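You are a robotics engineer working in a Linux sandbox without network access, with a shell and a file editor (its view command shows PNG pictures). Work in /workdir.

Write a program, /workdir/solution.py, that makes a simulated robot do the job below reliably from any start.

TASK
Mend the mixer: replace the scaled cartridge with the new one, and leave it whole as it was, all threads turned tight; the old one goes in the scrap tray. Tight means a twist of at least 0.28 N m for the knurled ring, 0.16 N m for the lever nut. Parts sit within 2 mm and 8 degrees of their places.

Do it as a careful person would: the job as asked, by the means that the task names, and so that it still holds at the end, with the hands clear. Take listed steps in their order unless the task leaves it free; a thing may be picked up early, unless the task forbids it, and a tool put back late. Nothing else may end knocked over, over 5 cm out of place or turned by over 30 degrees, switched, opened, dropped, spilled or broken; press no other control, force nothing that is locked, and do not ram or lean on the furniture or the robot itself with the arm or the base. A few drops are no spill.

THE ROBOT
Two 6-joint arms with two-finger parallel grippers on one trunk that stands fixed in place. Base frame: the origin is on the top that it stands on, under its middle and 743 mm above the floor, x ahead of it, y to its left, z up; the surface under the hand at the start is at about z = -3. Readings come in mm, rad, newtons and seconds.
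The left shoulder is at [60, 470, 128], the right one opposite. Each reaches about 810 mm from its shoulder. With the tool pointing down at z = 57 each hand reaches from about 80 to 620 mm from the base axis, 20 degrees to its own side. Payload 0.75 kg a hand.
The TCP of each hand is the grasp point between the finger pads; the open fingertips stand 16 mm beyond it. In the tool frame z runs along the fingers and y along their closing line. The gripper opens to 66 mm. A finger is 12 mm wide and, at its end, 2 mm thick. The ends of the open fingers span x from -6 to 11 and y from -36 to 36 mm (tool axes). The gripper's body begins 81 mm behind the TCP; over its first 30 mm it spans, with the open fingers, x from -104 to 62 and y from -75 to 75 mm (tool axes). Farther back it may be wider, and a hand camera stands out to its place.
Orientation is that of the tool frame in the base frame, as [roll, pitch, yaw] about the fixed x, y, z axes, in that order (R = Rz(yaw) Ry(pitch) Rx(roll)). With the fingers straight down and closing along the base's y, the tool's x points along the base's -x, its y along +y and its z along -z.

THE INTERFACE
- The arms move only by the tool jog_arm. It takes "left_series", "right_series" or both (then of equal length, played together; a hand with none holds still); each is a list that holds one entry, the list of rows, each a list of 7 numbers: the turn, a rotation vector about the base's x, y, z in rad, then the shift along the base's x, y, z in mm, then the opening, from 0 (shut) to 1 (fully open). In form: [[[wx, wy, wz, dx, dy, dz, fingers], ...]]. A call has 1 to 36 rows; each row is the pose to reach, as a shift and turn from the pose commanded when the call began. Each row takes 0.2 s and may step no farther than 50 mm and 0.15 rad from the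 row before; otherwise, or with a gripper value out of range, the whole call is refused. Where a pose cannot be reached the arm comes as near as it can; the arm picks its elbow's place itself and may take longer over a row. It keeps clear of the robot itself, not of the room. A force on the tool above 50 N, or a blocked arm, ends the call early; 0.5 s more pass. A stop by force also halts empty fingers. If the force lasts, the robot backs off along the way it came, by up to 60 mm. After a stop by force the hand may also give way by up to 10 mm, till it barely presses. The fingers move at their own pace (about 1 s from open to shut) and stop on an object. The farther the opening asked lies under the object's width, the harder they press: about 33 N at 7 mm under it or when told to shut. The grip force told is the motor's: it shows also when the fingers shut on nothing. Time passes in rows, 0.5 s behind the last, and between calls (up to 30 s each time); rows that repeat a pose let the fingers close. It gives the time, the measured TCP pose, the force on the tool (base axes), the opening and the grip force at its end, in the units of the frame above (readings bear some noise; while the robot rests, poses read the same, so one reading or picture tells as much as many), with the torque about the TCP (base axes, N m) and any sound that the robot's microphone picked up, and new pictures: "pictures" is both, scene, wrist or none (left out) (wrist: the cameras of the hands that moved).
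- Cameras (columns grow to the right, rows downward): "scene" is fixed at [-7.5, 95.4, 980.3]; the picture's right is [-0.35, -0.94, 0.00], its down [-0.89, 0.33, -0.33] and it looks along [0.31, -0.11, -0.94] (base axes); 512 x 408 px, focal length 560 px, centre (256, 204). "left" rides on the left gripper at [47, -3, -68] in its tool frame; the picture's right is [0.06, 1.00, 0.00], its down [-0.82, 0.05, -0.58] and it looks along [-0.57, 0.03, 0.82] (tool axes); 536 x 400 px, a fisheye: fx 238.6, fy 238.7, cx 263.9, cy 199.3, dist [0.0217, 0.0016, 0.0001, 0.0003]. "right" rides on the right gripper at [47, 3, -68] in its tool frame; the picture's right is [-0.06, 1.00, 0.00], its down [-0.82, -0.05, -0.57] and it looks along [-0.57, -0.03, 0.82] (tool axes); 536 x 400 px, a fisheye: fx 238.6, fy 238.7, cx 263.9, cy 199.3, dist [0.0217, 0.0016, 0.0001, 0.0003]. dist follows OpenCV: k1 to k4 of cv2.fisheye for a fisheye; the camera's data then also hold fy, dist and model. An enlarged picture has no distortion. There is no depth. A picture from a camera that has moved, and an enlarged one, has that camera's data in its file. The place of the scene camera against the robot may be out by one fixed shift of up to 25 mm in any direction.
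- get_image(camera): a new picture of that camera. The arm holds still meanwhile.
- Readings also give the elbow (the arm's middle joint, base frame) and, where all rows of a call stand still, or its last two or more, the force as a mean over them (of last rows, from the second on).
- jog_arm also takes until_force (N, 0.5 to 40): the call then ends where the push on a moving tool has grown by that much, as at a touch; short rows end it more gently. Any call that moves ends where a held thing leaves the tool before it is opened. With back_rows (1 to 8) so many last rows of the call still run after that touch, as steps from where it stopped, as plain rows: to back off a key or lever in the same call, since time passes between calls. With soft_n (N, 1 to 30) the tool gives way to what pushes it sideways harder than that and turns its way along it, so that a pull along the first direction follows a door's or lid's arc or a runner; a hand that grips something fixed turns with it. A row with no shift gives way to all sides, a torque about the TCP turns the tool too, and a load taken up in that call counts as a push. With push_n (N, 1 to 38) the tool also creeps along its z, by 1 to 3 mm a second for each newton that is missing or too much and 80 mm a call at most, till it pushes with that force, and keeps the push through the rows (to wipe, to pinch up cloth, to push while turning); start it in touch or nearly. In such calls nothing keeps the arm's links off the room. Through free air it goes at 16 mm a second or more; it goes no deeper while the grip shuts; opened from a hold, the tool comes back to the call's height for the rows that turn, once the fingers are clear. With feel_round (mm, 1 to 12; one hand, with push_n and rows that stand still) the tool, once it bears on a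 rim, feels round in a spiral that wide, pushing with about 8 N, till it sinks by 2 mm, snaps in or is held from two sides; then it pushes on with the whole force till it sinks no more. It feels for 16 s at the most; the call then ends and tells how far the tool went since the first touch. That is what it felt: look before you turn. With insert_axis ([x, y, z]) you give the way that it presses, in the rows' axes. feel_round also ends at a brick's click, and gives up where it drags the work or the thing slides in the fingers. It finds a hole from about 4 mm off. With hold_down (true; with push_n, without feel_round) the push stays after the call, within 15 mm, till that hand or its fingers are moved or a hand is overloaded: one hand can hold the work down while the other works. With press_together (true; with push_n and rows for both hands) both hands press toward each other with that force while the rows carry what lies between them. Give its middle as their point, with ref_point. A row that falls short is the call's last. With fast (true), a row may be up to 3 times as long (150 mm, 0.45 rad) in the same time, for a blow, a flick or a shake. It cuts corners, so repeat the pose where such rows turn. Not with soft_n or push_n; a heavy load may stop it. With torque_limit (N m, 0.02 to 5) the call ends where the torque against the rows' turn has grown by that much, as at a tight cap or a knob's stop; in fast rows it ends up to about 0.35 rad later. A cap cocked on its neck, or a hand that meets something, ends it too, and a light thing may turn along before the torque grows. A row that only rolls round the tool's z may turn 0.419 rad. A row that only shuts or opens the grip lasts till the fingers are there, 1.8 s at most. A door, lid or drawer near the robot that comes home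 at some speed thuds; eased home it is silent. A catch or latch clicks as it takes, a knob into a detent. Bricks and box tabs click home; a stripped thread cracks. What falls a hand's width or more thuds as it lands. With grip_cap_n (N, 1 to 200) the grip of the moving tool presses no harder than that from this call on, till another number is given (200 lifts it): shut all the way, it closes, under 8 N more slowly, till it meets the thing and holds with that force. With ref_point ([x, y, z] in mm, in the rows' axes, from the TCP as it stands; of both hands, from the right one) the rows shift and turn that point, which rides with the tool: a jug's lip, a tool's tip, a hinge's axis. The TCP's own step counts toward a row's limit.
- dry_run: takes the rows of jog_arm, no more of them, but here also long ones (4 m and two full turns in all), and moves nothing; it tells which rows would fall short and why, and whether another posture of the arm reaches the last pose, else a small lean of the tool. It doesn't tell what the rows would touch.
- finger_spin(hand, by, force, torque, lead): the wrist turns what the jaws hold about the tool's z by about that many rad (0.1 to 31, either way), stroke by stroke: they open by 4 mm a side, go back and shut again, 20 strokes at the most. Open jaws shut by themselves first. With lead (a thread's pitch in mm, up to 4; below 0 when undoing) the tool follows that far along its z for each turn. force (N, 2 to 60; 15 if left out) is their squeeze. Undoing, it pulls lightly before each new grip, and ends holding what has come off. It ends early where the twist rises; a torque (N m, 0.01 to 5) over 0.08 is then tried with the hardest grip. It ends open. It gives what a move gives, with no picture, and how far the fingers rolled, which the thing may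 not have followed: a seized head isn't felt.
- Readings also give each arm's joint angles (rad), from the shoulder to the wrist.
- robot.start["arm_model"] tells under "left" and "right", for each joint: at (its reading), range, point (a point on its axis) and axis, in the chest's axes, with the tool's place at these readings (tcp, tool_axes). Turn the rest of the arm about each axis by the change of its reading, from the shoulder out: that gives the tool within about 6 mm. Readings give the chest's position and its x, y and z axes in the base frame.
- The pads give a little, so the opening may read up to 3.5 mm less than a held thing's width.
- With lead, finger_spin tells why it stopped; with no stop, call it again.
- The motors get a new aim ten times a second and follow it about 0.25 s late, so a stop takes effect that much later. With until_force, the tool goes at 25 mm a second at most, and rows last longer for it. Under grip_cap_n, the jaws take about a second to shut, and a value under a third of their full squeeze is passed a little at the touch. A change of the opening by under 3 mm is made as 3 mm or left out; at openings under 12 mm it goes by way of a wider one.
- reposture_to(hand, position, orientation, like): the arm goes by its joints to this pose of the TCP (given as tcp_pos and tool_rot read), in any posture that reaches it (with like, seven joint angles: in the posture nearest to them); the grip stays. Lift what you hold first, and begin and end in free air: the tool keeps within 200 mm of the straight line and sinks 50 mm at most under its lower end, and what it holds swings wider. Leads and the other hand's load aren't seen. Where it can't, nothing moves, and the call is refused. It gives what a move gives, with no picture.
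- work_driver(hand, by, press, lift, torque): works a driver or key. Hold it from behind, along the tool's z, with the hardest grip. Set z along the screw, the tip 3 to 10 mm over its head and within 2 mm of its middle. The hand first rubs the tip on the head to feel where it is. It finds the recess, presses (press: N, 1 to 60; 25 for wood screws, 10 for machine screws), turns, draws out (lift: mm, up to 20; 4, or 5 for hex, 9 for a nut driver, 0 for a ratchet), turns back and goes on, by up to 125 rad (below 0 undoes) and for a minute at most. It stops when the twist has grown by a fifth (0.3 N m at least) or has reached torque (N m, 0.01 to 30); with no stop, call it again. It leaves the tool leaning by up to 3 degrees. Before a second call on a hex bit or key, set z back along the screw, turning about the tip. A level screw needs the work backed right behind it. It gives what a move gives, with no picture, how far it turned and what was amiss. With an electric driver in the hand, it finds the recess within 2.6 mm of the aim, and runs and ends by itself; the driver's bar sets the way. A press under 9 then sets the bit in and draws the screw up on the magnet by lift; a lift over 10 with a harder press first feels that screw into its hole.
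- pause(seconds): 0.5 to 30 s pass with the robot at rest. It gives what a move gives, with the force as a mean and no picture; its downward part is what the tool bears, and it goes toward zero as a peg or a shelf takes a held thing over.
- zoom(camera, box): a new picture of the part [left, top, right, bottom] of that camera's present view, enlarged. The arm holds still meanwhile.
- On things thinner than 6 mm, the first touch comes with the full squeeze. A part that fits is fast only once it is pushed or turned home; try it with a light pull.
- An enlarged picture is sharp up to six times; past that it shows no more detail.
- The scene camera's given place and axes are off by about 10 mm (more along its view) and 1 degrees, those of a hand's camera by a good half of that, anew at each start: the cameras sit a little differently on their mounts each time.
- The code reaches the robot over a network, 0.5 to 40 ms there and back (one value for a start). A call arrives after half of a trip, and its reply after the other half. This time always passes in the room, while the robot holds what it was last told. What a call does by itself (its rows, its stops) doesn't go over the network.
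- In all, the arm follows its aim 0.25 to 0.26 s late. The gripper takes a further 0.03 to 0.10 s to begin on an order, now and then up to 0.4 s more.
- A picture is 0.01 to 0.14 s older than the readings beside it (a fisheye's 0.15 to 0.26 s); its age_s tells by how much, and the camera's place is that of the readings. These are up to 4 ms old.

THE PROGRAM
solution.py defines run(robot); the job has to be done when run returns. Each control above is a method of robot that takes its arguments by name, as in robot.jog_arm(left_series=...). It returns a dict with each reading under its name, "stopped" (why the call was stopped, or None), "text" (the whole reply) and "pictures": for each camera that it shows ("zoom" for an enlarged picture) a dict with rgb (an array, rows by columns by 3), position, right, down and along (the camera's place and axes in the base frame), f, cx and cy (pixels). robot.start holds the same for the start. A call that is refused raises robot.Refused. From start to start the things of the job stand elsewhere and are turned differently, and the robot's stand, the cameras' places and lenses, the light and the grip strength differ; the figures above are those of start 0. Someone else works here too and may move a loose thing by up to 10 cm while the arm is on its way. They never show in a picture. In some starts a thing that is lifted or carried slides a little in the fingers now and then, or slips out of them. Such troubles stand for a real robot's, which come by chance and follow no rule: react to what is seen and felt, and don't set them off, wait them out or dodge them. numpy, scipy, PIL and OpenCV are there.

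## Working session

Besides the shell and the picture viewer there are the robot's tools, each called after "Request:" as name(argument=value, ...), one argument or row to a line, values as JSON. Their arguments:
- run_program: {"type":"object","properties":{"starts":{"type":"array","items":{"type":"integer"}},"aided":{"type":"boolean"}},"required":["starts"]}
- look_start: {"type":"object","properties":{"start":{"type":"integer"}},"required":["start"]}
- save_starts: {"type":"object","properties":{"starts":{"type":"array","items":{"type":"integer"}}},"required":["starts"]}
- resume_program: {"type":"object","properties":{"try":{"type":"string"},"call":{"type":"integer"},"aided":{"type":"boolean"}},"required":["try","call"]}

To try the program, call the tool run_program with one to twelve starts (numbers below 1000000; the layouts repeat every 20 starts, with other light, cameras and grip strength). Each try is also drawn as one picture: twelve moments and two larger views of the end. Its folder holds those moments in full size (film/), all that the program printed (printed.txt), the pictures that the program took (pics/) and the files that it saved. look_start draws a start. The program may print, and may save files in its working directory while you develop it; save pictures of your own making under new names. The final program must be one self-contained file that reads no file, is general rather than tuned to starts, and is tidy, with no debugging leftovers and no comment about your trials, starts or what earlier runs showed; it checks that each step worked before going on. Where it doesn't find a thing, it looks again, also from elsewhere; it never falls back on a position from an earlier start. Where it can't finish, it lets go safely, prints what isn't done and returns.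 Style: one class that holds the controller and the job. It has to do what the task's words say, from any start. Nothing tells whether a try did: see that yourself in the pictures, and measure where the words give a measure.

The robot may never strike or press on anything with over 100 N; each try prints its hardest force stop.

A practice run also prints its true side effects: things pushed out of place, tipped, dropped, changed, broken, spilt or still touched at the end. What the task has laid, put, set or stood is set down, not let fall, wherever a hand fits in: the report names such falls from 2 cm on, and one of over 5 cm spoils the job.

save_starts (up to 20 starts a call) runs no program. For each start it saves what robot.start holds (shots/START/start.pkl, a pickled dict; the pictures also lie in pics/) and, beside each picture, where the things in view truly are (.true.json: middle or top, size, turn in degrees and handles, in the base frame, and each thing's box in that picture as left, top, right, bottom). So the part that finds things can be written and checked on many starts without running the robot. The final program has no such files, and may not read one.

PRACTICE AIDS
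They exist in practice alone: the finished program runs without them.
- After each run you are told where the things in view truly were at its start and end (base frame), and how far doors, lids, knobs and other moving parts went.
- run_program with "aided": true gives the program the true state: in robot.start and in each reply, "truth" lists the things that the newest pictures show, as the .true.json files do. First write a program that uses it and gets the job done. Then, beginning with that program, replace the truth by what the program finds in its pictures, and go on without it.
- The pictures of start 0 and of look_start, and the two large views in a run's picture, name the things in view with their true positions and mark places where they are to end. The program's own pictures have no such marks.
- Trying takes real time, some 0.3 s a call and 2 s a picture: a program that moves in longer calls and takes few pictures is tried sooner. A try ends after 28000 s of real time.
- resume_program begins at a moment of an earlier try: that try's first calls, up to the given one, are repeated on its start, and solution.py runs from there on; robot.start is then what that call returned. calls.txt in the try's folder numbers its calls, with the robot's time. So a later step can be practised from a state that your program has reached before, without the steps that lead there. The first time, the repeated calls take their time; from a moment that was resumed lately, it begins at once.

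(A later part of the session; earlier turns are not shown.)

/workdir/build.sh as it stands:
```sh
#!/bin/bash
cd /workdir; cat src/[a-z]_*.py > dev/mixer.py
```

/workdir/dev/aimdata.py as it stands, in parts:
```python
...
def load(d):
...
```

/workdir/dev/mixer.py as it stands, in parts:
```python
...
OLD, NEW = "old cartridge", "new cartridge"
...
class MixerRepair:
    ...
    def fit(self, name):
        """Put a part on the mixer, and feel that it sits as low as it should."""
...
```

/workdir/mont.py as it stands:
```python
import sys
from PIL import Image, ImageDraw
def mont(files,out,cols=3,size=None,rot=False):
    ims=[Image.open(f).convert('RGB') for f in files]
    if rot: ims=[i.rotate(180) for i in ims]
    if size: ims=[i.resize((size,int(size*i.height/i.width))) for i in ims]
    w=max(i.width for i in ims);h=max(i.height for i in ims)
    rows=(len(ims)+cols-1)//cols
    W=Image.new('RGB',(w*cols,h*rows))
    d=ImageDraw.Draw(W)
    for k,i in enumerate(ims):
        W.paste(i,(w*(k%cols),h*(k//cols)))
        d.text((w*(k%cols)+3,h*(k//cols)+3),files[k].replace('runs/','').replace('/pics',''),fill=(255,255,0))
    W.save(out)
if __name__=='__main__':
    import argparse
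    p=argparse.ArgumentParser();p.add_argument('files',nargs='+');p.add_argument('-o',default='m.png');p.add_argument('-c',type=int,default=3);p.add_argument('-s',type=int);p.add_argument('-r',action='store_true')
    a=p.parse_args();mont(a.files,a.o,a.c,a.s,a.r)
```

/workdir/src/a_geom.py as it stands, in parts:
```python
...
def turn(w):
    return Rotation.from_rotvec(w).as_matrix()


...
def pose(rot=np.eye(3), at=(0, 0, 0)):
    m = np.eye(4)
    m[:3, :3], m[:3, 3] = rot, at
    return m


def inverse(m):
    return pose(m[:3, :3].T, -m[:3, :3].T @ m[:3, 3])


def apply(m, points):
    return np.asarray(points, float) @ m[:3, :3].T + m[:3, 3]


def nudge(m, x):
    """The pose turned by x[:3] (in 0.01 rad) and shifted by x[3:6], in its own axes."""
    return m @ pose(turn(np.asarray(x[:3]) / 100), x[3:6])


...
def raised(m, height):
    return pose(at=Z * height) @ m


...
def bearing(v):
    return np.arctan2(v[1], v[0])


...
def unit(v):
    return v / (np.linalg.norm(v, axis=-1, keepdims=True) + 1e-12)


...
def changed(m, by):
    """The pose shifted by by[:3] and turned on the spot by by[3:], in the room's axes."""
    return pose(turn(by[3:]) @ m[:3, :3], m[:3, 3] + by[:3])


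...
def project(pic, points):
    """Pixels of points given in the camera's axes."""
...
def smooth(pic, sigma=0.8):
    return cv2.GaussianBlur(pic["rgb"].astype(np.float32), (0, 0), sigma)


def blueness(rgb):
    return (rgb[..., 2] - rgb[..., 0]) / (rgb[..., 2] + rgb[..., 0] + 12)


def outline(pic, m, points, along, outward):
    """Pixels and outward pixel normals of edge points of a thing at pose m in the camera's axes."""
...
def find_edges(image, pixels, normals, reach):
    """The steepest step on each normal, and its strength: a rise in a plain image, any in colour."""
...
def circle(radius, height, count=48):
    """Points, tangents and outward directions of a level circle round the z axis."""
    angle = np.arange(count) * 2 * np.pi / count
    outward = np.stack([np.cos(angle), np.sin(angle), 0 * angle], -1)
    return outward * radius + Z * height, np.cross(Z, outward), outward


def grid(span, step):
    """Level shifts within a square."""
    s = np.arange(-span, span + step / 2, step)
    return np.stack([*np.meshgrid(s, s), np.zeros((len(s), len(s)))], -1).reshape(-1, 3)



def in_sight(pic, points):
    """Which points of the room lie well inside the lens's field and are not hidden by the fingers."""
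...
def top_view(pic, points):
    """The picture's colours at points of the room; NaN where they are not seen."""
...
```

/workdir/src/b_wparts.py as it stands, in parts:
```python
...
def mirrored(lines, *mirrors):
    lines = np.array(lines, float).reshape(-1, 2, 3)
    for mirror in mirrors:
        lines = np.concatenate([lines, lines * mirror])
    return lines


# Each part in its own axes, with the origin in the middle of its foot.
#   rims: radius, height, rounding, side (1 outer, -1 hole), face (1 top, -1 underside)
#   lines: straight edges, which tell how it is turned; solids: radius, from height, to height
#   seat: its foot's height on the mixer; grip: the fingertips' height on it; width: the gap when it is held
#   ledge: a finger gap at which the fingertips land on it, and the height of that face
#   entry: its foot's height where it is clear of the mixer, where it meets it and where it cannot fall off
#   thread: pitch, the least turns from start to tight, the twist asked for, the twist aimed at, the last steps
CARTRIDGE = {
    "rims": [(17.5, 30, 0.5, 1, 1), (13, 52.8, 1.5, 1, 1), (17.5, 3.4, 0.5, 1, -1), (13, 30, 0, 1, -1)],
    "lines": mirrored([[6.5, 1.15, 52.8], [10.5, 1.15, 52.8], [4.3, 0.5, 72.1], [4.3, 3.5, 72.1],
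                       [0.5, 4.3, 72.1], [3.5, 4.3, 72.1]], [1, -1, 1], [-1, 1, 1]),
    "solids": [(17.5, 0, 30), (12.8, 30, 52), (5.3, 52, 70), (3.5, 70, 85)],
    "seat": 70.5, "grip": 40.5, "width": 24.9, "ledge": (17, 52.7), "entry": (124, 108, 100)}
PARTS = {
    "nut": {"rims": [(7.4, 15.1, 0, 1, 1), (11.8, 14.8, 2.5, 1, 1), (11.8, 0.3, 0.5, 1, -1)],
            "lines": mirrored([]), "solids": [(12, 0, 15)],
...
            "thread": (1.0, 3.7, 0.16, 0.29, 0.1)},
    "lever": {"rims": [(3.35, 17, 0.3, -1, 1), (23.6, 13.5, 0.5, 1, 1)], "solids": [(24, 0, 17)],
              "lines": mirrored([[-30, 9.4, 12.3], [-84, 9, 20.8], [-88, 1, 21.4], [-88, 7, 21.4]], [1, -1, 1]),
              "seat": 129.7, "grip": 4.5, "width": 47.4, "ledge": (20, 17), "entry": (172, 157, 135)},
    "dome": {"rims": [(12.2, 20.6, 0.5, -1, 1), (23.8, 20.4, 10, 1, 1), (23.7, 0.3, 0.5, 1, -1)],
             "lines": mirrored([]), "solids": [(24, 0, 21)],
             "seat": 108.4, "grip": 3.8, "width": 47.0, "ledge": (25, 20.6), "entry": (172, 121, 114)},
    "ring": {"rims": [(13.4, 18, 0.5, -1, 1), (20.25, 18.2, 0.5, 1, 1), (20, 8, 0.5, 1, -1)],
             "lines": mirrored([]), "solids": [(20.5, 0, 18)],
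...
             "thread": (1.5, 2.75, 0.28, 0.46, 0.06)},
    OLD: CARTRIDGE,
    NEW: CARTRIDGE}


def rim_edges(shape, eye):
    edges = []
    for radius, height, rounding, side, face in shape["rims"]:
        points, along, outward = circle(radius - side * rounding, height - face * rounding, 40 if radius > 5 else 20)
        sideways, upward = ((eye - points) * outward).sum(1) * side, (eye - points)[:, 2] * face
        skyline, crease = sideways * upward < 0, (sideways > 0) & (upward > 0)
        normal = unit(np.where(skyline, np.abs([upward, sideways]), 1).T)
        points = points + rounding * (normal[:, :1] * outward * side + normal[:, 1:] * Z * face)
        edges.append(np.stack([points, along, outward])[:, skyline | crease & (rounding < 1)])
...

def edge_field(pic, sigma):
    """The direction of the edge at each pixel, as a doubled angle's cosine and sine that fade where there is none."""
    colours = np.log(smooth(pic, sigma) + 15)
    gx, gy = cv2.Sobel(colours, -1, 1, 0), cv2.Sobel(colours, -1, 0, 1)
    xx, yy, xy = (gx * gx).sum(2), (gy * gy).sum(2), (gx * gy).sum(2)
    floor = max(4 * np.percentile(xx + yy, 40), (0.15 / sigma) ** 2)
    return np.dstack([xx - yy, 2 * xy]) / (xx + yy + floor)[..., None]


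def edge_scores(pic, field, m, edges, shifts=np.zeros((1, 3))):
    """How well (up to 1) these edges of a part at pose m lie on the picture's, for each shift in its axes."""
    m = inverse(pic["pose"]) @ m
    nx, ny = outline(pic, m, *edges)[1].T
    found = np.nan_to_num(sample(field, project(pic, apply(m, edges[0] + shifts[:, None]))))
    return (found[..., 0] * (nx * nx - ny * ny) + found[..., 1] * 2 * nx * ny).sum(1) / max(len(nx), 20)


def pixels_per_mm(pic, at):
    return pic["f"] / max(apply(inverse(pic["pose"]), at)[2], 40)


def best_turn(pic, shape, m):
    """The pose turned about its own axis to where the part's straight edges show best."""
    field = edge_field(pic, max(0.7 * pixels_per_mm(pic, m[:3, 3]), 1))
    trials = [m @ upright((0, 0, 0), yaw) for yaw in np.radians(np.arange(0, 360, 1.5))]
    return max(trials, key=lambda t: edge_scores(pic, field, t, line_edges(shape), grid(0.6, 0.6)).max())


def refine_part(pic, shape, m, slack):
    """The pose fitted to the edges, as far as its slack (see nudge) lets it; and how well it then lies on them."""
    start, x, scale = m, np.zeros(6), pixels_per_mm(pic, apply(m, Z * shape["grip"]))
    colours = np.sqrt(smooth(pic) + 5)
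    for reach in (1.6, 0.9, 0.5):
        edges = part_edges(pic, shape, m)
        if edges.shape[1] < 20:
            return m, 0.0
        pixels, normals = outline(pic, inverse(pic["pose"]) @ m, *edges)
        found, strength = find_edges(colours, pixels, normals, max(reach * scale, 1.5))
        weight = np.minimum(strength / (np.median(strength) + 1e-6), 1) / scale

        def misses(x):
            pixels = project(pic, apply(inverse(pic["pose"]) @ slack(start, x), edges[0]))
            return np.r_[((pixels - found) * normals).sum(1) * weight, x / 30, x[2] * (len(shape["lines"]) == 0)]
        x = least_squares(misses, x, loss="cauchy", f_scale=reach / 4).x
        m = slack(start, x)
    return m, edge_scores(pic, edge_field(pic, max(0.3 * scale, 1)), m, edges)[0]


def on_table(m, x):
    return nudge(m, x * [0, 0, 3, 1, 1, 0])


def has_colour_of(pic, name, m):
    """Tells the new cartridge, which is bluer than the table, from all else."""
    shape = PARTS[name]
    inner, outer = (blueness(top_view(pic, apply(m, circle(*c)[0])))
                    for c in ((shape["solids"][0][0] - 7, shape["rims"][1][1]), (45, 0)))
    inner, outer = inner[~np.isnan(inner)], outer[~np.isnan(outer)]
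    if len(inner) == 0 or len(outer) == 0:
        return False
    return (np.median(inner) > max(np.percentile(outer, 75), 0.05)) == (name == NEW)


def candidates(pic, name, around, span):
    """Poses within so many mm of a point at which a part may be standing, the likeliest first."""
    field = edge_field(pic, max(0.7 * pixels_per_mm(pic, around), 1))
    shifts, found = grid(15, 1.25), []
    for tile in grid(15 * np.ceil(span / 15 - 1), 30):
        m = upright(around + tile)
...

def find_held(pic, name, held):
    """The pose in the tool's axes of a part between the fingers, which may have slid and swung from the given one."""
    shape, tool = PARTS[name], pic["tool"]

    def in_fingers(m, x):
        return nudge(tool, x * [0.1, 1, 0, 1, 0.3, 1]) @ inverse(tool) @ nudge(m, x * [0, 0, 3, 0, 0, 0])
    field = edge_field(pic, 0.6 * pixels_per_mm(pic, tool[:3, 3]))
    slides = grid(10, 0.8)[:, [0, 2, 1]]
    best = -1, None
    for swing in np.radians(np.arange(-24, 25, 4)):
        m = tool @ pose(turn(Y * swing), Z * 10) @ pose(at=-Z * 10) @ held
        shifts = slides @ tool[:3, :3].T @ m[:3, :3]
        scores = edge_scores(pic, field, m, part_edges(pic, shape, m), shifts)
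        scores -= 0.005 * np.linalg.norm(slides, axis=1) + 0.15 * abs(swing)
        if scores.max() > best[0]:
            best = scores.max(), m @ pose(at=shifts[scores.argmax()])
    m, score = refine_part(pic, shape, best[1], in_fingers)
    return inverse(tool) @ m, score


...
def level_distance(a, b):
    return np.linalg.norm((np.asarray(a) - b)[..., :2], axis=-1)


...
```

```bash
cd /workdir && grep -h "leaned" runs/041_start{502,513,503}/log.txt | cut -c1-130; for s in 502 503 500 412; do echo == $s; grep -v "^  File\|^    \|TRUTH" runs/041_start$s/log.txt | tail -9 | cut -c1-260; done; grep -h -i "short\|reach" runs/041_*/log.txt | cut -c1-330 | head -8
```

```text
leaned -1.815991792736063 [ 1.37  0.23  2.15 -1.33  2.19  2.33] [-0.88  0.48  1.47  0.   -0.01  0.  ]
leaned -2.232236689239965 [ 0.96  0.18  2.2  -1.26  2.19  2.36] [-1.29 -1.02  2.53  0.44 -0.14 -0.01]
leaned -1.807011591419012 [ 0.52  0.26  2.11 -1.34  2.18  2.34] [-1.12  3.76  2.53  0.    0.02  0.01]
leaned -2.042028799607233 [ 1.01  0.4   1.98 -1.5   2.19  2.27] [-0.65 -1.47  6.1   0.12 -0.06 -0.  ]
leaned -2.1962714196139417 [ 1.35  0.32  2.22 -1.45  2.19  2.43] [-12.78  13.     6.59   0.16  -0.12   0.13]
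leaned -2.0761759860849827 [ 0.91  0.3   2.28 -1.34  2.19  2.44] [-15.92  -1.96  18.7    0.09  -0.07   0.06]
leaned -2.0517471077803133 [ 0.46  0.35  2.18 -1.41  2.19  2.37] [-10.62  -6.63  14.49   0.07  -0.02   0.04]
leaned -2.152607984384361 [ 0.97  0.47  2.02 -1.61  2.19  2.27] [-16.65   1.97  14.61   0.05  -0.08   0.06]
leaned -0.8 [ 0.52 -0.02  1.76 -0.72  1.74  1.93] [ 1.02  1.58  1.38  0.01 -0.    0.  ]
leaned -0.8 [ 1.42 -0.22  1.98 -0.69  1.79  2.01] [ 0.03  0.12  0.93  0.   -0.01  0.  ]
leaned -2.1821726812142703 [ 1.36  0.24  2.18 -1.35  2.19  2.39] [-4.6  -0.76  3.89  0.24 -0.24  0.01]
leaned -2.1263430522346995 [ 0.97  0.16  2.21 -1.23  2.19  2.39] [ 3.49  0.03  2.5   0.36 -0.13 -0.02]
== 502
 [492] press left [298.6  73.4 131.8]@-16 3.00 -> 13.29 tip [ -9.9  -4.2 128.5] tilt [0.2 4.6] yaw 0.1 gap 17.2 grip 0.1 F [4.3, -5.8, 2.2] Tz 0.04
[494] feel_foot old cartridge -> 75.79 
> draw_out old cartridge 75.79
 [510] settle took 14 False tip [-10.1  -4.  149.5] tilt [0.4 4.5] yaw 0.1 gap 40.2 grip 0.0 F [7.3, -9.4, 2.2] Tz -0.02 sag [ 15.  -15.   15.  -15.  -15.   14.4] play [4.  4.  4.  4.  4.  1.6]
 [525] settle took 14 False tip [ -9.6  -3.3 121.1] tilt [0.3 4.1] yaw 0.2 gap 40.2 grip 0.1 F [2.8, -2.6, 1.0] Tz 0.01 sag [ 15. -15.  15. -15. -15.  15.] play [4.  4.  4.  4.  4.  3.1]
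 [527] grip left old cartridge [298.6  73.4  76.4]@-16 -> False tip [ -9.5  -3.2 122.3] tilt [0.  3.9] yaw 0.4 gap 40.2 grip 0.0 F [0.3, -1.3, -0.5] Tz 0.02
Traceback (most recent call last):
mixer.Unfinished: the old cartridge could not be gripped on the mixer

== 503
  [254] jog_arm {} stopped: None | left hand out of reach, approached as far as the arm can: row 1 (row 1: joint 5 at its end (1 is at the shoulder); short by 25.0 mm and 0.105 rad) / stops so far: 1, the hardest at 64 N
  [257] jog_arm {} stopped: None | left hand out of reach, approached as far as the arm can: row 1 (row 1: joint 5 at its end (1 is at the shoulder); short by 40.0 mm and 0.07 rad) / stops so far: 1, the hardest at 64 N
  [259] jog_arm {} stopped: None | left hand out of reach, approached as far as the arm can: row 2 (row 2: joint 5 at its end (1 is at the shoulder); short by 11.0 mm and 0.14 rad) / stops so far: 1, the hardest at 64 N
  [263] jog_arm {} stopped: None | left hand out of reach, approached as far as the arm can: row 3 (row 3: joint 5 at its end (1 is at the shoulder); short by 22.0 mm and 0.14 rad) / stops so far: 1, the hardest at 64 N
  [265] jog_arm {} stopped: None | left hand out of reach, approached as far as the arm can: row 2 (row 2: joint 5 at its end (1 is at the shoulder); short by 11.0 mm and 0.105 rad) / stops so far: 1, the hardest at 64 N
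  [268] jog_arm {} stopped: None | left hand out of reach, approached as far as the arm can: row 1 (row 1: joint 5 at its end (1 is at the shoulder); short by 23.0 mm and 0.122 rad) / stops so far: 1, the hardest at 64 N
Traceback (most recent call last):
Refused: row 4 steps farther than a row can; nothing moved

== 500
   rolls *-2
 [339] release left -> None tip [  0.1   0.7 114.5] tilt [0.4 0.3] yaw 80.7 gap 55.4 grip 0.1 F [-0.9, 0.6, -1.4] Tz 0.03
 [344] grip left ring [286.3  63.5 100.6]@-1 -> True tip [  0.3  -0.  112.5] tilt [0.2 0. ] yaw 160.2 gap 40.0 grip 32.4 F [2.1, -1.4, 0.4] Tz -0.03 held [-0.2  0.  27.4] pitch -0.1
  rolls *0
[347] unscrew ring 99.92 -> None 
  [348] jog_arm {} stopped: stopped in row 5 (left hand): the held thing left the tool; the commanded pose is now the measured one | stopped in row 5 (left hand): the held thing left the tool; the commanded pose is now the measured one
Traceback (most recent call last):
mixer.Dropped: the ring slipped out of the fingers

== 412
  [309] jog_arm {} stopped: None | heard: thud
 [348] press left [296.8 105.  125.9]@2 3.00 -> 5.49 tip [  0.5  -0.  120.7] tilt [-0.1 -0.1] yaw 0.1 gap 16.8 grip 0.9 F [-3.7, 6.4, 4.8] Tz -0.03
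[350] feel_foot old cartridge -> 67.99 
> draw_out old cartridge 67.99
 [354] grip left old cartridge [296.8 105.   62.7]@2 -> True tip [ -0.    0.2 111.1] tilt [-0.1 -0.2] yaw 0.1 gap 24.5 grip 32.9 F [-1.6, 0.7, 4.5] Tz 0.05 held [ 0.1  0.  59.1] pitch -0.2
  [361] jog_arm {} stopped: stopped in row 1 (left hand): the held thing left the tool; the commanded pose is now the measured one | stopped in row 1 (left hand): the held thing left the tool; the commanded pose is now the measured one
Traceback (most recent call last):
mixer.Dropped: the old cartridge slipped out of the fingers

  [221] jog_arm {} stopped: None | left hand out of reach, approached as far as the arm can: row 23 (row 23: joint 5 at its end (1 is at the shoulder); short by 2.0 mm and 0.07 rad)
  [225] jog_arm {} stopped: None | left hand out of reach, approached as far as the arm can: row 1 (row 1: joint 5 at its end (1 is at the shoulder); short by 12.0 mm and 0.07 rad)
  [226] jog_arm {} stopped: None | left hand out of reach, approached as far as the arm can: row 2 (row 2: joint 5 at its end (1 is at the shoulder); short by 16.0 mm and 0.14 rad)
  [229] jog_arm {} stopped: None | left hand out of reach, approached as far as the arm can: row 1 (row 1: joint 5 at its end (1 is at the shoulder); short by 3.0 mm and 0.122 rad)
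  [419] jog_arm {} stopped: None | left hand out of reach, approached as far as the arm can: row 26 (row 26: joint 5 at its end (1 is at the shoulder); short by 2.0 mm and 0.052 rad)
  [171] jog_arm {} stopped: None | left hand out of reach, approached as far as the arm can: row 24 (row 24: joint 5 at its end (1 is at the shoulder); short by 4.0 mm and 0.07 rad)
  [175] jog_arm {} stopped: None | left hand out of reach, approached as far as the arm can: row 2 (row 2: joint 5 at its end (1 is at the shoulder); short by 15.0 mm and 0.087 rad)
  [179] jog_arm {} stopped: None | left hand out of reach, approached as far as the arm can: row 11 (row 11: joint 5 at its end (1 is at the shoulder); short by 2.0 mm and 0.07 rad)
```

View /workdir/runs/041_start513/film.png

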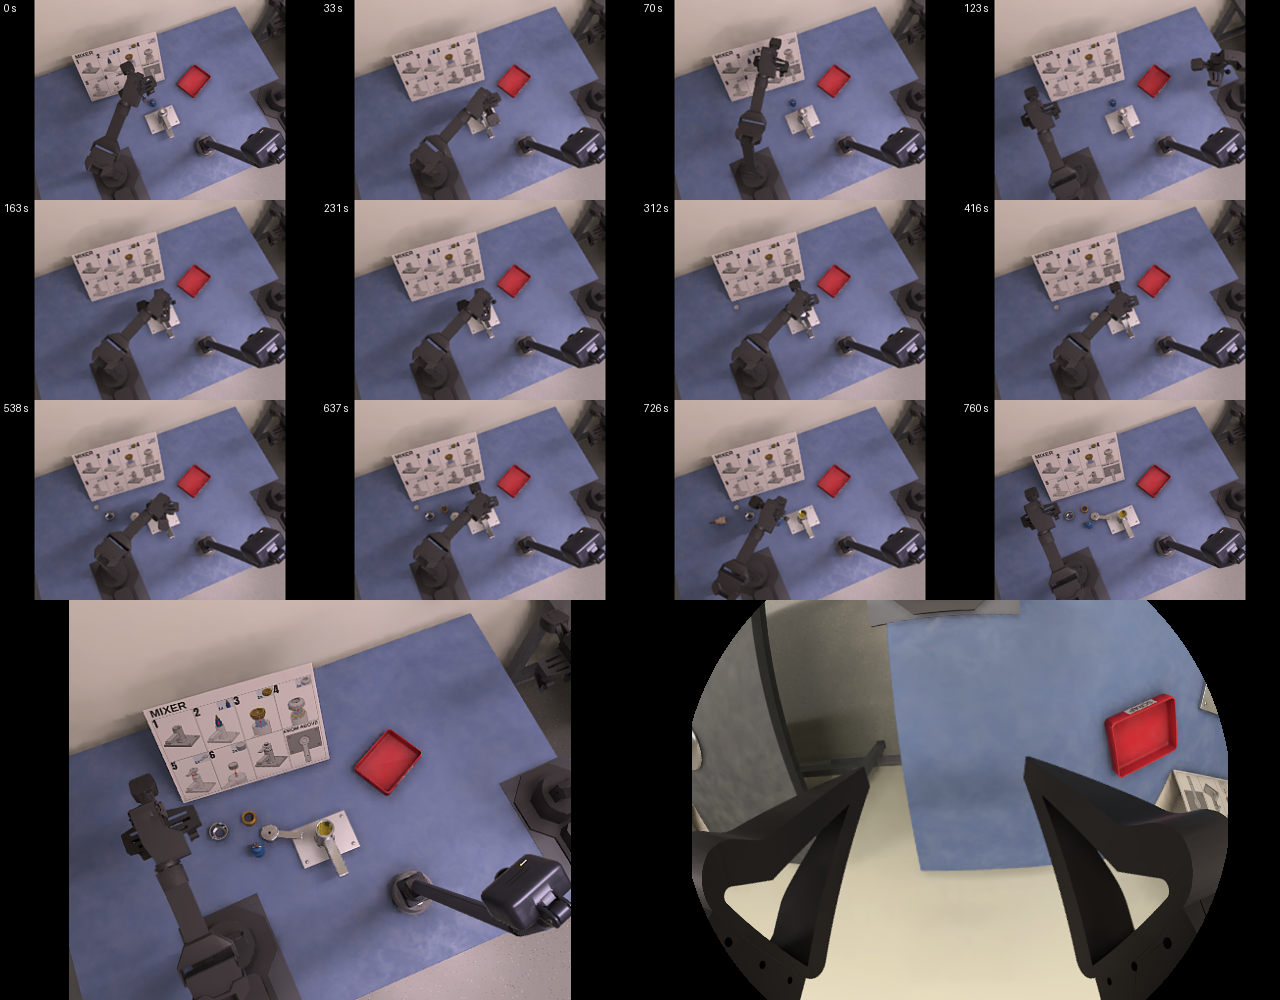

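```bash
cd /workdir && cat > dev/tum.py <<'E'
import sys,pickle,glob,os,time
sys.path.insert(0,'/workdir/dev')
from mixer import *
import mixer
np.set_printoptions(precision=2,suppress=True,linewidth=200)
TN={'nut':'lever nut','lever':'mixer lever','dome':'dome cover','ring':'knurled ring',OLD:'scaled cartridge',NEW:'new cartridge'}
def data():
    D=[]
    for f in sorted(glob.glob('/workdir/runs/041_*/tumble.pkl')):
        for e in pickle.load(open(f,'rb')):
            e['run']=f.split('/')[-2][-3:];e['t']=t=e['truth'].get(TN[e['name']])
            if t and e['kind']!='held':
                e['c']=np.array(t['centre'])+e['shift'];e['tilt']=t['tilt'];e['i']=len(D);D.append(e)
    return D
def clear(): os.system('mkdir -p /tmp/v; rm -f /tmp/v/*')
E
python3 - <<'E'
import sys;sys.path.insert(0,'/workdir/dev')
from tum import *
D=data();clear();seen={}
for e in D:
    if e['kind']=='near' and e['tilt']>20:
        key=(e['name'],round(e['tilt']/20));seen.setdefault(key,[]).append(e)
for key,es in seen.items():
    print(key,len(es),end='; ')
    for e in es[::max(len(es)//3,1)][:3]: cv2.imwrite(f"/tmp/v/{key[0][:3]}{e['tilt']}_{e['i']}.png",e['pic']['rgb'][...,::-1])
E
python3 mont.py /tmp/v/*.png -c 6 -s 300
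```

```text
('lever', 9) 30; ('ring', 8) 9; ('nut', 9) 15; ('dome', 9) 15; ('ring', 9) 3; ('nut', 4) 3; ('new cartridge', 4) 6; ('old cartridge', 4) 6; 
```

View /workdir/m.png

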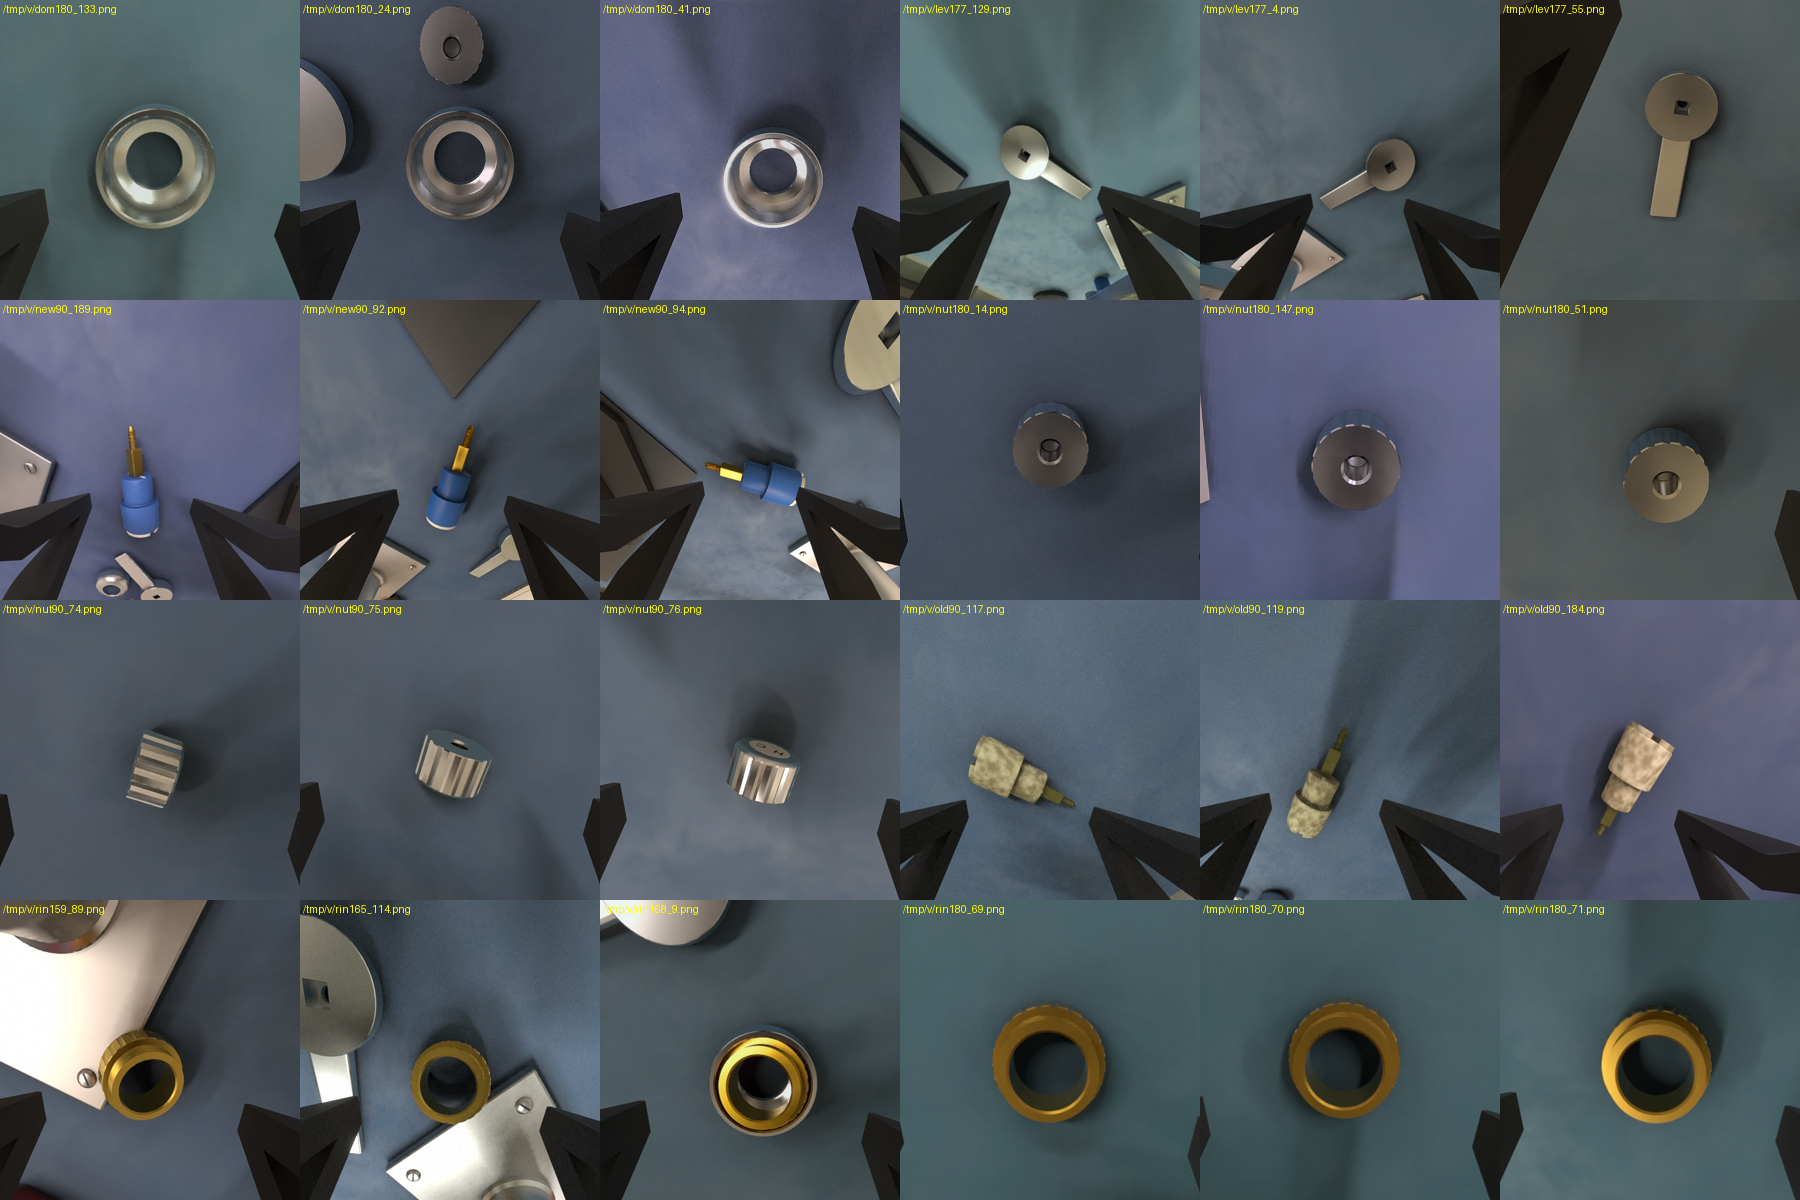

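```bash
cd /workdir && mkdir -p dev/src_041 && cp src/*.py dev/src_041/ && python3 - <<'E'
s=open('src/b_wparts.py').read()
a=s.index('# Each part in its own axes');b=s.index('def edge_field')
s=s[:a]+'''# Each part in its own axes, with the origin in the middle of its foot.
#   rims: radius, height, rounding, side (1 outer, -1 hole), face (1 top, -1 underside); below: those seen only from below
#   lines: straight edges, which tell how it is turned; solids: radius, from height, to height, the widest first
#   seat: its foot's height on the mixer; grip: the fingertips' height on it; width: the gap when it is held
#   ledge: a finger gap at which the fingertips land on it, and the height of that face
#   entry: its foot's height where it is clear of the mixer, where it meets it and where it cannot fall off
#   tilts: by how many degrees it may be tipped over when it has fallen
#   thread: pitch, the least turns from start to tight, the twist asked for, the twist aimed at, the last steps
CARTRIDGE = {
    "rims": [(17.5, 30, 0.5, 1, 1), (13, 52.8, 1.5, 1, 1), (17.5, 3.4, 0.5, 1, -1), (13, 30, 0, 1, -1)],
    "below": [(17.3, 0, 0.5, 1, -1)],
    "lines": mirrored([[6.5, 1.15, 52.8], [10.5, 1.15, 52.8], [4.3, 0.5, 72.1], [4.3, 3.5, 72.1],
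                       [0.5, 4.3, 72.1], [3.5, 4.3, 72.1]], [1, -1, 1], [-1, 1, 1]),
    "solids": [(17.5, 0, 30), (12.8, 30, 52), (5.3, 52, 70), (3, 70, 85)],
    "seat": 70.5, "grip": 40.5, "width": 24.9, "ledge": (17, 52.7), "entry": (124, 108, 100), "tilts": (14, 80, 90, 100)}
PARTS = {
    "nut": {
        "rims": [(7.4, 15.1, 0, 1, 1), (11.8, 14.8, 2.5, 1, 1), (11.8, 0.3, 0.5, 1, -1)], "below": [(3.5, 0, 0.3, -1, -1)],
        "lines": mirrored([]), "solids": [(12, 0, 15)],
        "seat": 146.7, "grip": 4.3, "width": 22.8, "ledge": (13, 15), "entry": (172, 157, 153.2), "tilts": (30, 90, 150, 180),
        "thread": (1.0, 3.7, 0.16, 0.29, 0.1)},
    "lever": {
        "rims": [(3.35, 17, 0.3, -1, 1), (23.6, 13.5, 0.5, 1, 1)], "below": [(23.6, 0, 0.5, 1, -1)],
        "lines": mirrored([[-30, 9.4, 12.3], [-84, 9, 20.8], [-88, 1, 21.4], [-88, 7, 21.4]], [1, -1, 1]),
        "solids": [(24, 0, 17)],
        "seat": 129.7, "grip": 4.5, "width": 47.4, "ledge": (20, 17), "entry": (172, 157, 135), "tilts": (12, 168, 180)},
    "dome": {
        "rims": [(12.2, 20.6, 0.5, -1, 1), (23.8, 20.4, 10, 1, 1), (23.7, 0.3, 0.5, 1, -1)],
        "below": [(22, 0, 0, -1, -1), (12.2, 19.5, 0, -1, -1)], "lines": mirrored([]), "solids": [(24, 0, 21)],
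        "seat": 108.4, "grip": 3.8, "width": 47.0, "ledge": (25, 20.6), "entry": (172, 121, 114), "tilts": (14, 166, 180)},
    "ring": {
        "rims": [(13.4, 18, 0.5, -1, 1), (20.25, 18.2, 0.5, 1, 1), (20, 8, 0.5, 1, -1)],
        "below": [(16.5, 0, 0.5, 1, -1), (13.4, 0, 0.5, -1, -1)], "lines": mirrored([]), "solids": [(20.3, 8, 18), (16.5, 0, 8)],
        "seat": 100.6, "grip": 10.8, "width": 40.0, "ledge": (31, 18), "entry": (172, 121, 114), "tilts": (17, 65, 90, 163, 180),
        "thread": (1.5, 2.75, 0.28, 0.46, 0.06)},
    OLD: CARTRIDGE,
    NEW: CARTRIDGE}


def rim_edges(rims, eye):
    edges = []
    for radius, height, rounding, side, face in rims:
        points, along, outward = circle(radius - side * rounding, height - face * rounding, 40 if radius > 5 else 20)
        sideways, upward = ((eye - points) * outward).sum(1) * side, (eye - points)[:, 2] * face
        skyline, crease = (sideways * upward < 0) & ((side > 0) | (upward > 0)), (sideways > 0) & (upward > 0)
        normal = unit(np.where(skyline, np.abs([upward, sideways]), 1).T)
        points = points + rounding * (normal[:, :1] * outward * side + normal[:, 1:] * Z * face)
        edges.append(np.stack([points, along, outward])[:, skyline | crease & (rounding < 1)])
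    return np.concatenate(edges, 1)


def line_edges(lines, spacing=4.0):
    edges = [np.zeros((3, 0, 3))]
    for start, end in lines:
        points = np.linspace(start, end, 3 + int(np.linalg.norm(end - start) / spacing))
        along = np.broadcast_to(unit(end - start), points.shape)
        edges.append(np.stack([points, along, np.cross(Z, along)]))
    return np.concatenate(edges, 1)


def flanks(solids, eye):
    """The lines along which a part's round sides are seen against what lies behind them."""
    sides = [(turn(Z * (bearing(eye) + sign * np.arccos(radius / np.hypot(*eye[:2])))) @ X * radius, low, high)
             for radius, low, high in solids for sign in (-1, 1)]
    return [(side + Z * (low + 2), side + Z * (high - 2)) for side, low, high in sides]


def hull(shape):
    """Points all round a part, in its own axes."""
    return np.vstack([circle(radius, height, 16)[0] for radius, *heights in shape["solids"] for height in heights]
                     + [line_edges(shape["lines"])[0]])


def middle(name, m):
    """The middle of the widest portion of a part at pose m."""
    return apply(m, Z * np.mean(PARTS[name]["solids"][0][1:]))


def tumbled(name, slant=True):
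    """The poses in which a fallen part may rest above the origin, with or without those that need something to lean on."""
    shape, poses = PARTS[name], []
    for tilt in shape["tilts"]:
        count = 1 if tilt == 180 else 8 if abs(tilt - 90) > 45 else 48 if shape is CARTRIDGE else 24
        for k in range(count if slant or tilt % 90 == 0 else 0):
            m = pose(turn(Z * 2 * np.pi * k / count) @ turn(Y * np.radians(tilt)))
            poses.append(pose(m[:3, :3], -np.r_[middle(name, m)[:2], apply(m, hull(shape)[:32])[:, 2].min()]))
    return poses


def part_edges(pic, shape, m, lines=True):
    """Points, tangents and outward directions of those edges of a part at pose m that the picture can show."""
    eye = apply(inverse(m), pic["pose"][:3, 3])
    elevation = unit(eye)[2]
    edges = [rim_edges(shape["rims"] + shape["below"] * int(elevation < 0.6), eye)]
    if abs(elevation) < 0.7:
        edges.append(line_edges(flanks(shape["solids"], eye), 2.5))
    if lines and abs(elevation) > 0.6:
        edges.append(line_edges(shape["lines"]))
    edges = np.concatenate(edges, 1)
    x, y, z = np.moveaxis(edges[0] + unit(eye - edges[0]) * np.arange(0, 100, 2)[:, None, None], -1, 0)
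    seen = in_sight(pic, apply(m, edges[0]))
    for radius, low, high in shape["solids"]:
        depth = np.min([radius - np.hypot(x, y), z - low, high - z], 0)
        seen &= (depth[1:] < 0).all(0) | (depth[0] > -0.6) & (len(shape["solids"]) == 1)
    return edges[:, seen]


'''+s[b:]
s=s.replace("line_edges(shape), grid","line_edges(shape[\"lines\"]), grid")
a=s.index('def refine_part');b=s.index('def find_held')
s=s[:a]+'''def refine_part(pic, shape, m, slack):
    """The pose fitted to the edges, as far as its slack (see nudge) lets it; and how well it then lies on them."""
    start, x, scale = m, np.zeros(6), pixels_per_mm(pic, apply(m, Z * shape["grip"]))
    colours = np.sqrt(smooth(pic) + 5)
    for reach in (1.6, 0.9, 0.5):
        edges = part_edges(pic, shape, m)
        if edges.shape[1] < 20:
            return m, 0.0
        pixels, normals = outline(pic, inverse(pic["pose"]) @ m, *edges)
        found, strength = find_edges(colours, pixels, normals, max(reach * scale, 1.5))
        weight = np.minimum(strength / (np.median(strength) + 1e-6), 1) / scale

        def misses(x):
            pixels = project(pic, apply(inverse(pic["pose"]) @ slack(start, x), edges[0]))
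            return np.r_[((pixels - found) * normals).sum(1) * weight, x / 30, x[2] * (len(shape["lines"]) == 0)]
        x = least_squares(misses, x, loss="cauchy", f_scale=reach / 4).x
        m = slack(start, x)
    return m, edge_scores(pic, edge_field(pic, max(0.3 * scale, 1)), m, edges)[0]


def on_table(m, x):
    return nudge(m, x * [0, 0, 3, 1, 1, 0])


def fallen(m, x):
    return raised(changed(nudge(m, x * [2, 2, 3, 0, 0, 0]), np.r_[x[3:5], np.zeros(4)]), 4 * np.tanh(x[5] / 20))


def has_colour_of(pic, name, m):
    """Tells the new cartridge, which is bluer than the table, from all else."""
    shape = PARTS[name]
    inner = apply(m, circle(shape["solids"][0][0] - 7, shape["rims"][1][1] if m[2, 2] > 0.9 else 15)[0])
    inner, outer = (blueness(top_view(pic, points)) for points in (inner, m[:3, 3] + circle(45, 0)[0]))
    inner, outer = inner[~np.isnan(inner)], outer[~np.isnan(outer)]
    if len(inner) == 0 or len(outer) == 0:
        return False
    return (np.median(inner) > max(np.percentile(outer, 75), 0.05)) == (name == NEW)


def candidates(pic, name, rests, around, span):
    """Poses within so many mm of a point at which a part may be resting in one of these ways, the likeliest first."""
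    field = edge_field(pic, max(0.7 * pixels_per_mm(pic, around), 1))
    shifts, found = grid(15, 1.25), []
    for tile in grid(15 * np.ceil(span / 15 - 1), 30):
        for rest in rests:
            m = pose(at=around + tile) @ rest
            edges = part_edges(pic, PARTS[name], m, lines=False)
            if edges.shape[1] > 30:
                scores = edge_scores(pic, field, m, edges[:, ::2], shifts @ m[:3, :3])
                found.append((scores.max(), pose(at=shifts[scores.argmax()]) @ m))
    return [m for score, m in sorted(found, key=lambda f: -f[0])[:10] if score > 0.3 and has_colour_of(pic, name, m)]


def find_resting(pic, name, around, span):
    """The pose of a part that rests within so many mm of a point, and how sure that is; standing upright is preferred."""
    shape, best = PARTS[name], (None, 0)
    for rests, slack, handicap in (([pose()], on_table, 0), (tumbled(name), fallen, 0.08)):
        for m in candidates(pic, name, rests, around, span) if best[1] < 0.85 else []:
            if len(shape["lines"]) and abs(m[2, 2]) > 0.9:
                m = best_turn(pic, shape, m)
            m, score = refine_part(pic, shape, m, slack)
            best = max(best, (m, score - handicap), key=lambda fit: fit[1])
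    return best


'''+s[b:]
open('src/b_wparts.py','w').write(s)
E
./build.sh; cat dev/vv.py | head -30; cat > dev/t_tum.py <<'E'
from tum import *
from multiprocessing import Pool
D=data();H={'nut':15,'dome':21,'ring':18}
def centre(name,m):
    return apply(m,[-32,0,11] if name=='lever' else Z*H.get(name,87)/2)
def draw(pic,name,m,f):
    im=np.ascontiguousarray(pic['rgb'][...,::-1])
    if m is not None:
        for p in project(pic,apply(inverse(pic['pose'])@m,part_edges(pic,PARTS[name],m)[0])): cv2.circle(im,(int(p[0]*8),int(p[1]*8)),10,(0,0,255),-1,cv2.LINE_AA,3)
    cv2.imwrite(f'/tmp/v/{f}.png',im)
def one(e):
    name,pic=e['name'],e['pic'];c=e['c'].copy();t=time.time()
    span=15 if e['kind']=='near' else 30
    if name=='lever' or 'cart' in name: span=45
    m,sc=find_resting(pic,name,np.r_[c[:2],e['floor']],span);draw(pic,name,m,e['i'])
    err=np.nan if m is None else level_distance(centre(name,m),c);tl=np.nan if m is None else np.degrees(np.arccos(np.clip(m[2,2],-1,1)))
    return e['i'],name,e['kind'],e['tilt'],tl,sc,err,time.time()-t
if __name__=='__main__':
    cv2.setNumThreads(1);clear();R=Pool(2).map(one,[e for e in D if e['kind']!='wide' and (len(sys.argv)<2 or any(a in e['name'] for a in sys.argv[1:]))],1)
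    for name in TN:
        for r in [r for r in R if r[1]==name]:
            if r[2]=='far': print(f"\n{name[:5]} {r[3]:3} #{r[0]}",end=': ')
            print(f"{r[4]:.0f}/{r[5]:.2f}/{r[6]:.0f}",end='  ')
    print('\nmax time',max(r[7] for r in R))
E
cd dev && time OMP_NUM_THREADS=1 python3 t_tum.py
```

```text
import sys;sys.path.insert(0,'/workdir/dev')
from mixer import *
import pickle,os,time
np.set_printoptions(precision=2,suppress=True,linewidth=200)
os.makedirs('/tmp/v',exist_ok=True);os.system('rm -f /tmp/v/*')
def shots(run):
    S=pickle.load(open(f'/workdir/runs/{run}/shots.pkl','rb'))
    for s in S:
        if 'tool' in s and 'tool' not in s['pic']: s['pic'].update(tool=s['tool'],gap=s.get('gap',66))
    return S
def draw(p,name,m,out,crop=True):
    im=p['rgb'][...,::-1].copy()
    if m is not None:
        u=project(p,apply(inverse(p['pose'])@m,part_edges(p,PARTS[name],m)[0]))
        lo=np.maximum(u.min(0)-20,0).astype(int);hi=np.minimum(u.max(0)+20,im.shape[1::-1]).astype(int)
        if not crop: lo=np.zeros(2,int);hi=np.array(im.shape[1::-1])
        k=480/max(hi-lo);im=cv2.resize(im[lo[1]:hi[1],lo[0]:hi[0]],None,fx=k,fy=k,interpolation=cv2.INTER_CUBIC)
        for v in (u-lo)*k: cv2.circle(im,tuple(int(a*8) for a in v-.5),12,(0,0,255),-1,cv2.LINE_AA,3)
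    cv2.imwrite(f'/tmp/v/{out}.png',im)
def heldstr(h): 
    return f"at {h[:3,3]} pitch {np.degrees(h[0,2]):.1f} roll {np.degrees(h[1,2]):.1f} yaw {np.degrees(heading(pose(DOWN)@h)):.1f}"

nut 180 #1: 179/0.68/4  
nut 180 #13: 169/0.62/8  142/0.55/3  141/0.56/5  178/0.77/6  
nut   0 #28: 0/0.89/10  0/0.87/12  0/0.88/11  0/0.89/12  
nut 180 #48: nan/0.00/nan  nan/0.00/nan  174/0.56/8  179/0.58/8  
nut 180 #58: 167/0.58/1  154/0.60/3  177/0.53/1  161/0.72/2  
nut  90 #73: 89/0.75/1  90/0.66/3  90/0.55/2  90/0.74/2  
nut   0 #96: 0/0.81/2  0/0.85/2  0/0.85/2  0/0.87/2  
nut   0 #121: 0/0.90/1  0/0.91/1  0/0.89/2  0/0.88/2  
nut 180 #145: 145/0.68/3  160/0.54/3  94/0.53/6  157/0.61/3  
nut   0 #159: 0/0.85/0  0/0.85/0  
nut 180 #192: 156/0.56/4  144/0.55/1  177/0.59/3  178/0.78/2  
lever 177 #3: 177/0.88/3  177/0.84/5  180/0.77/5  167/0.86/5  
lever 177 #18: 172/0.89/3  177/0.82/3  178/0.80/3  176/0.87/4  
lever 177 #33: 172/0.82/5  176/0.79/7  180/0.75/7  176/0.80/6  
lever 177 #53: 173/0.83/3  177/0.85/2  177/0.88/3  177/0.83/2  
lever   0 #63: 0/0.88/2  0/0.84/1  0/0.89/1  0/0.95/0  
lever 177 #78: 163/0.82/2  176/0.84/3  179/0.79/3  174/0.82/3  
lever 177 #101: 27/0.82/1  177/0.77/1  0/0.77/3  176/0.85/1  
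lever 177 #126: 176/0.81/1  174/0.86/1  179/0.79/1  175/0.86/0  
lever   0 #150: 0/0.83/1  0/0.90/0  0/0.92/1  
lever 177 #162: 169/0.86/3  172/0.84/1  180/0.79/1  165/0.82/1  
lever 177 #167: 164/0.83/1  177/0.82/2  0/0.89/2  176/0.89/1  
lever 177 #197: 169/0.89/3  176/0.79/1  0/0.79/2  174/0.81/2  
dome 180 #23: 15/0.79/5  178/0.80/5  178/0.86/5  179/0.85/5  
dome 180 #38: 0/0.80/3  179/0.81/6  179/0.84/6  180/0.82/6  
dome   0 #83: 0/0.95/1  0/0.94/2  0/0.92/2  0/0.91/2  
dome 180 #106: 16/0.71/2  178/0.69/2  178/0.71/2  175/0.69/2  
dome 180 #131: 179/0.81/0  176/0.76/1  179/0.84/1  180/0.81/1  
dome 180 #154: 0/0.81/1  178/0.79/1  179/0.79/1  178/0.76/0  
dome   0 #172: 0/0.93/1  0/0.94/1  0/0.96/1  0/0.91/1  
dome   0 #202: 0/0.92/6  0/0.85/5  0/0.84/4  0/0.82/4  
ring 168 #8: 0/0.81/4  26/0.67/7  17/0.71/6  0/0.82/5  
ring   0 #43: 0/0.94/7  0/0.94/9  0/0.94/8  0/0.92/8  
ring 180 #68: 0/0.80/0  0/0.78/1  0/0.78/1  173/0.77/1  
ring 159 #88: 0/0.90/1  162/0.76/1  
ring 165 #111: 0/0.89/1  14/0.68/2  167/0.60/1  17/0.63/3  
ring 162 #136: 0/0.78/3  0/0.75/3  163/0.64/1  
ring   0 #177: 0/0.92/1  0/0.92/1  0/0.91/1  0/0.97/1  
old c  90 #116: 92/0.66/4  90/0.65/3  91/0.69/3  92/0.56/2  
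old c   0 #140: 0/0.78/1  0/0.76/1  0/0.75/0  0/0.72/0  
old c  90 #182: 90/0.71/1  90/0.69/3  90/0.67/2  92/0.62/3  
new c  90 #91: 91/0.69/3  92/0.72/1  92/0.78/2  91/0.68/1  
new c  90 #187: 89/0.66/1  88/0.61/1  92/0.63/0  89/0.65/0  
max time 8.624552726745605
real	2m23.901s
user	4m31.669s
sys	0m12.787s
```

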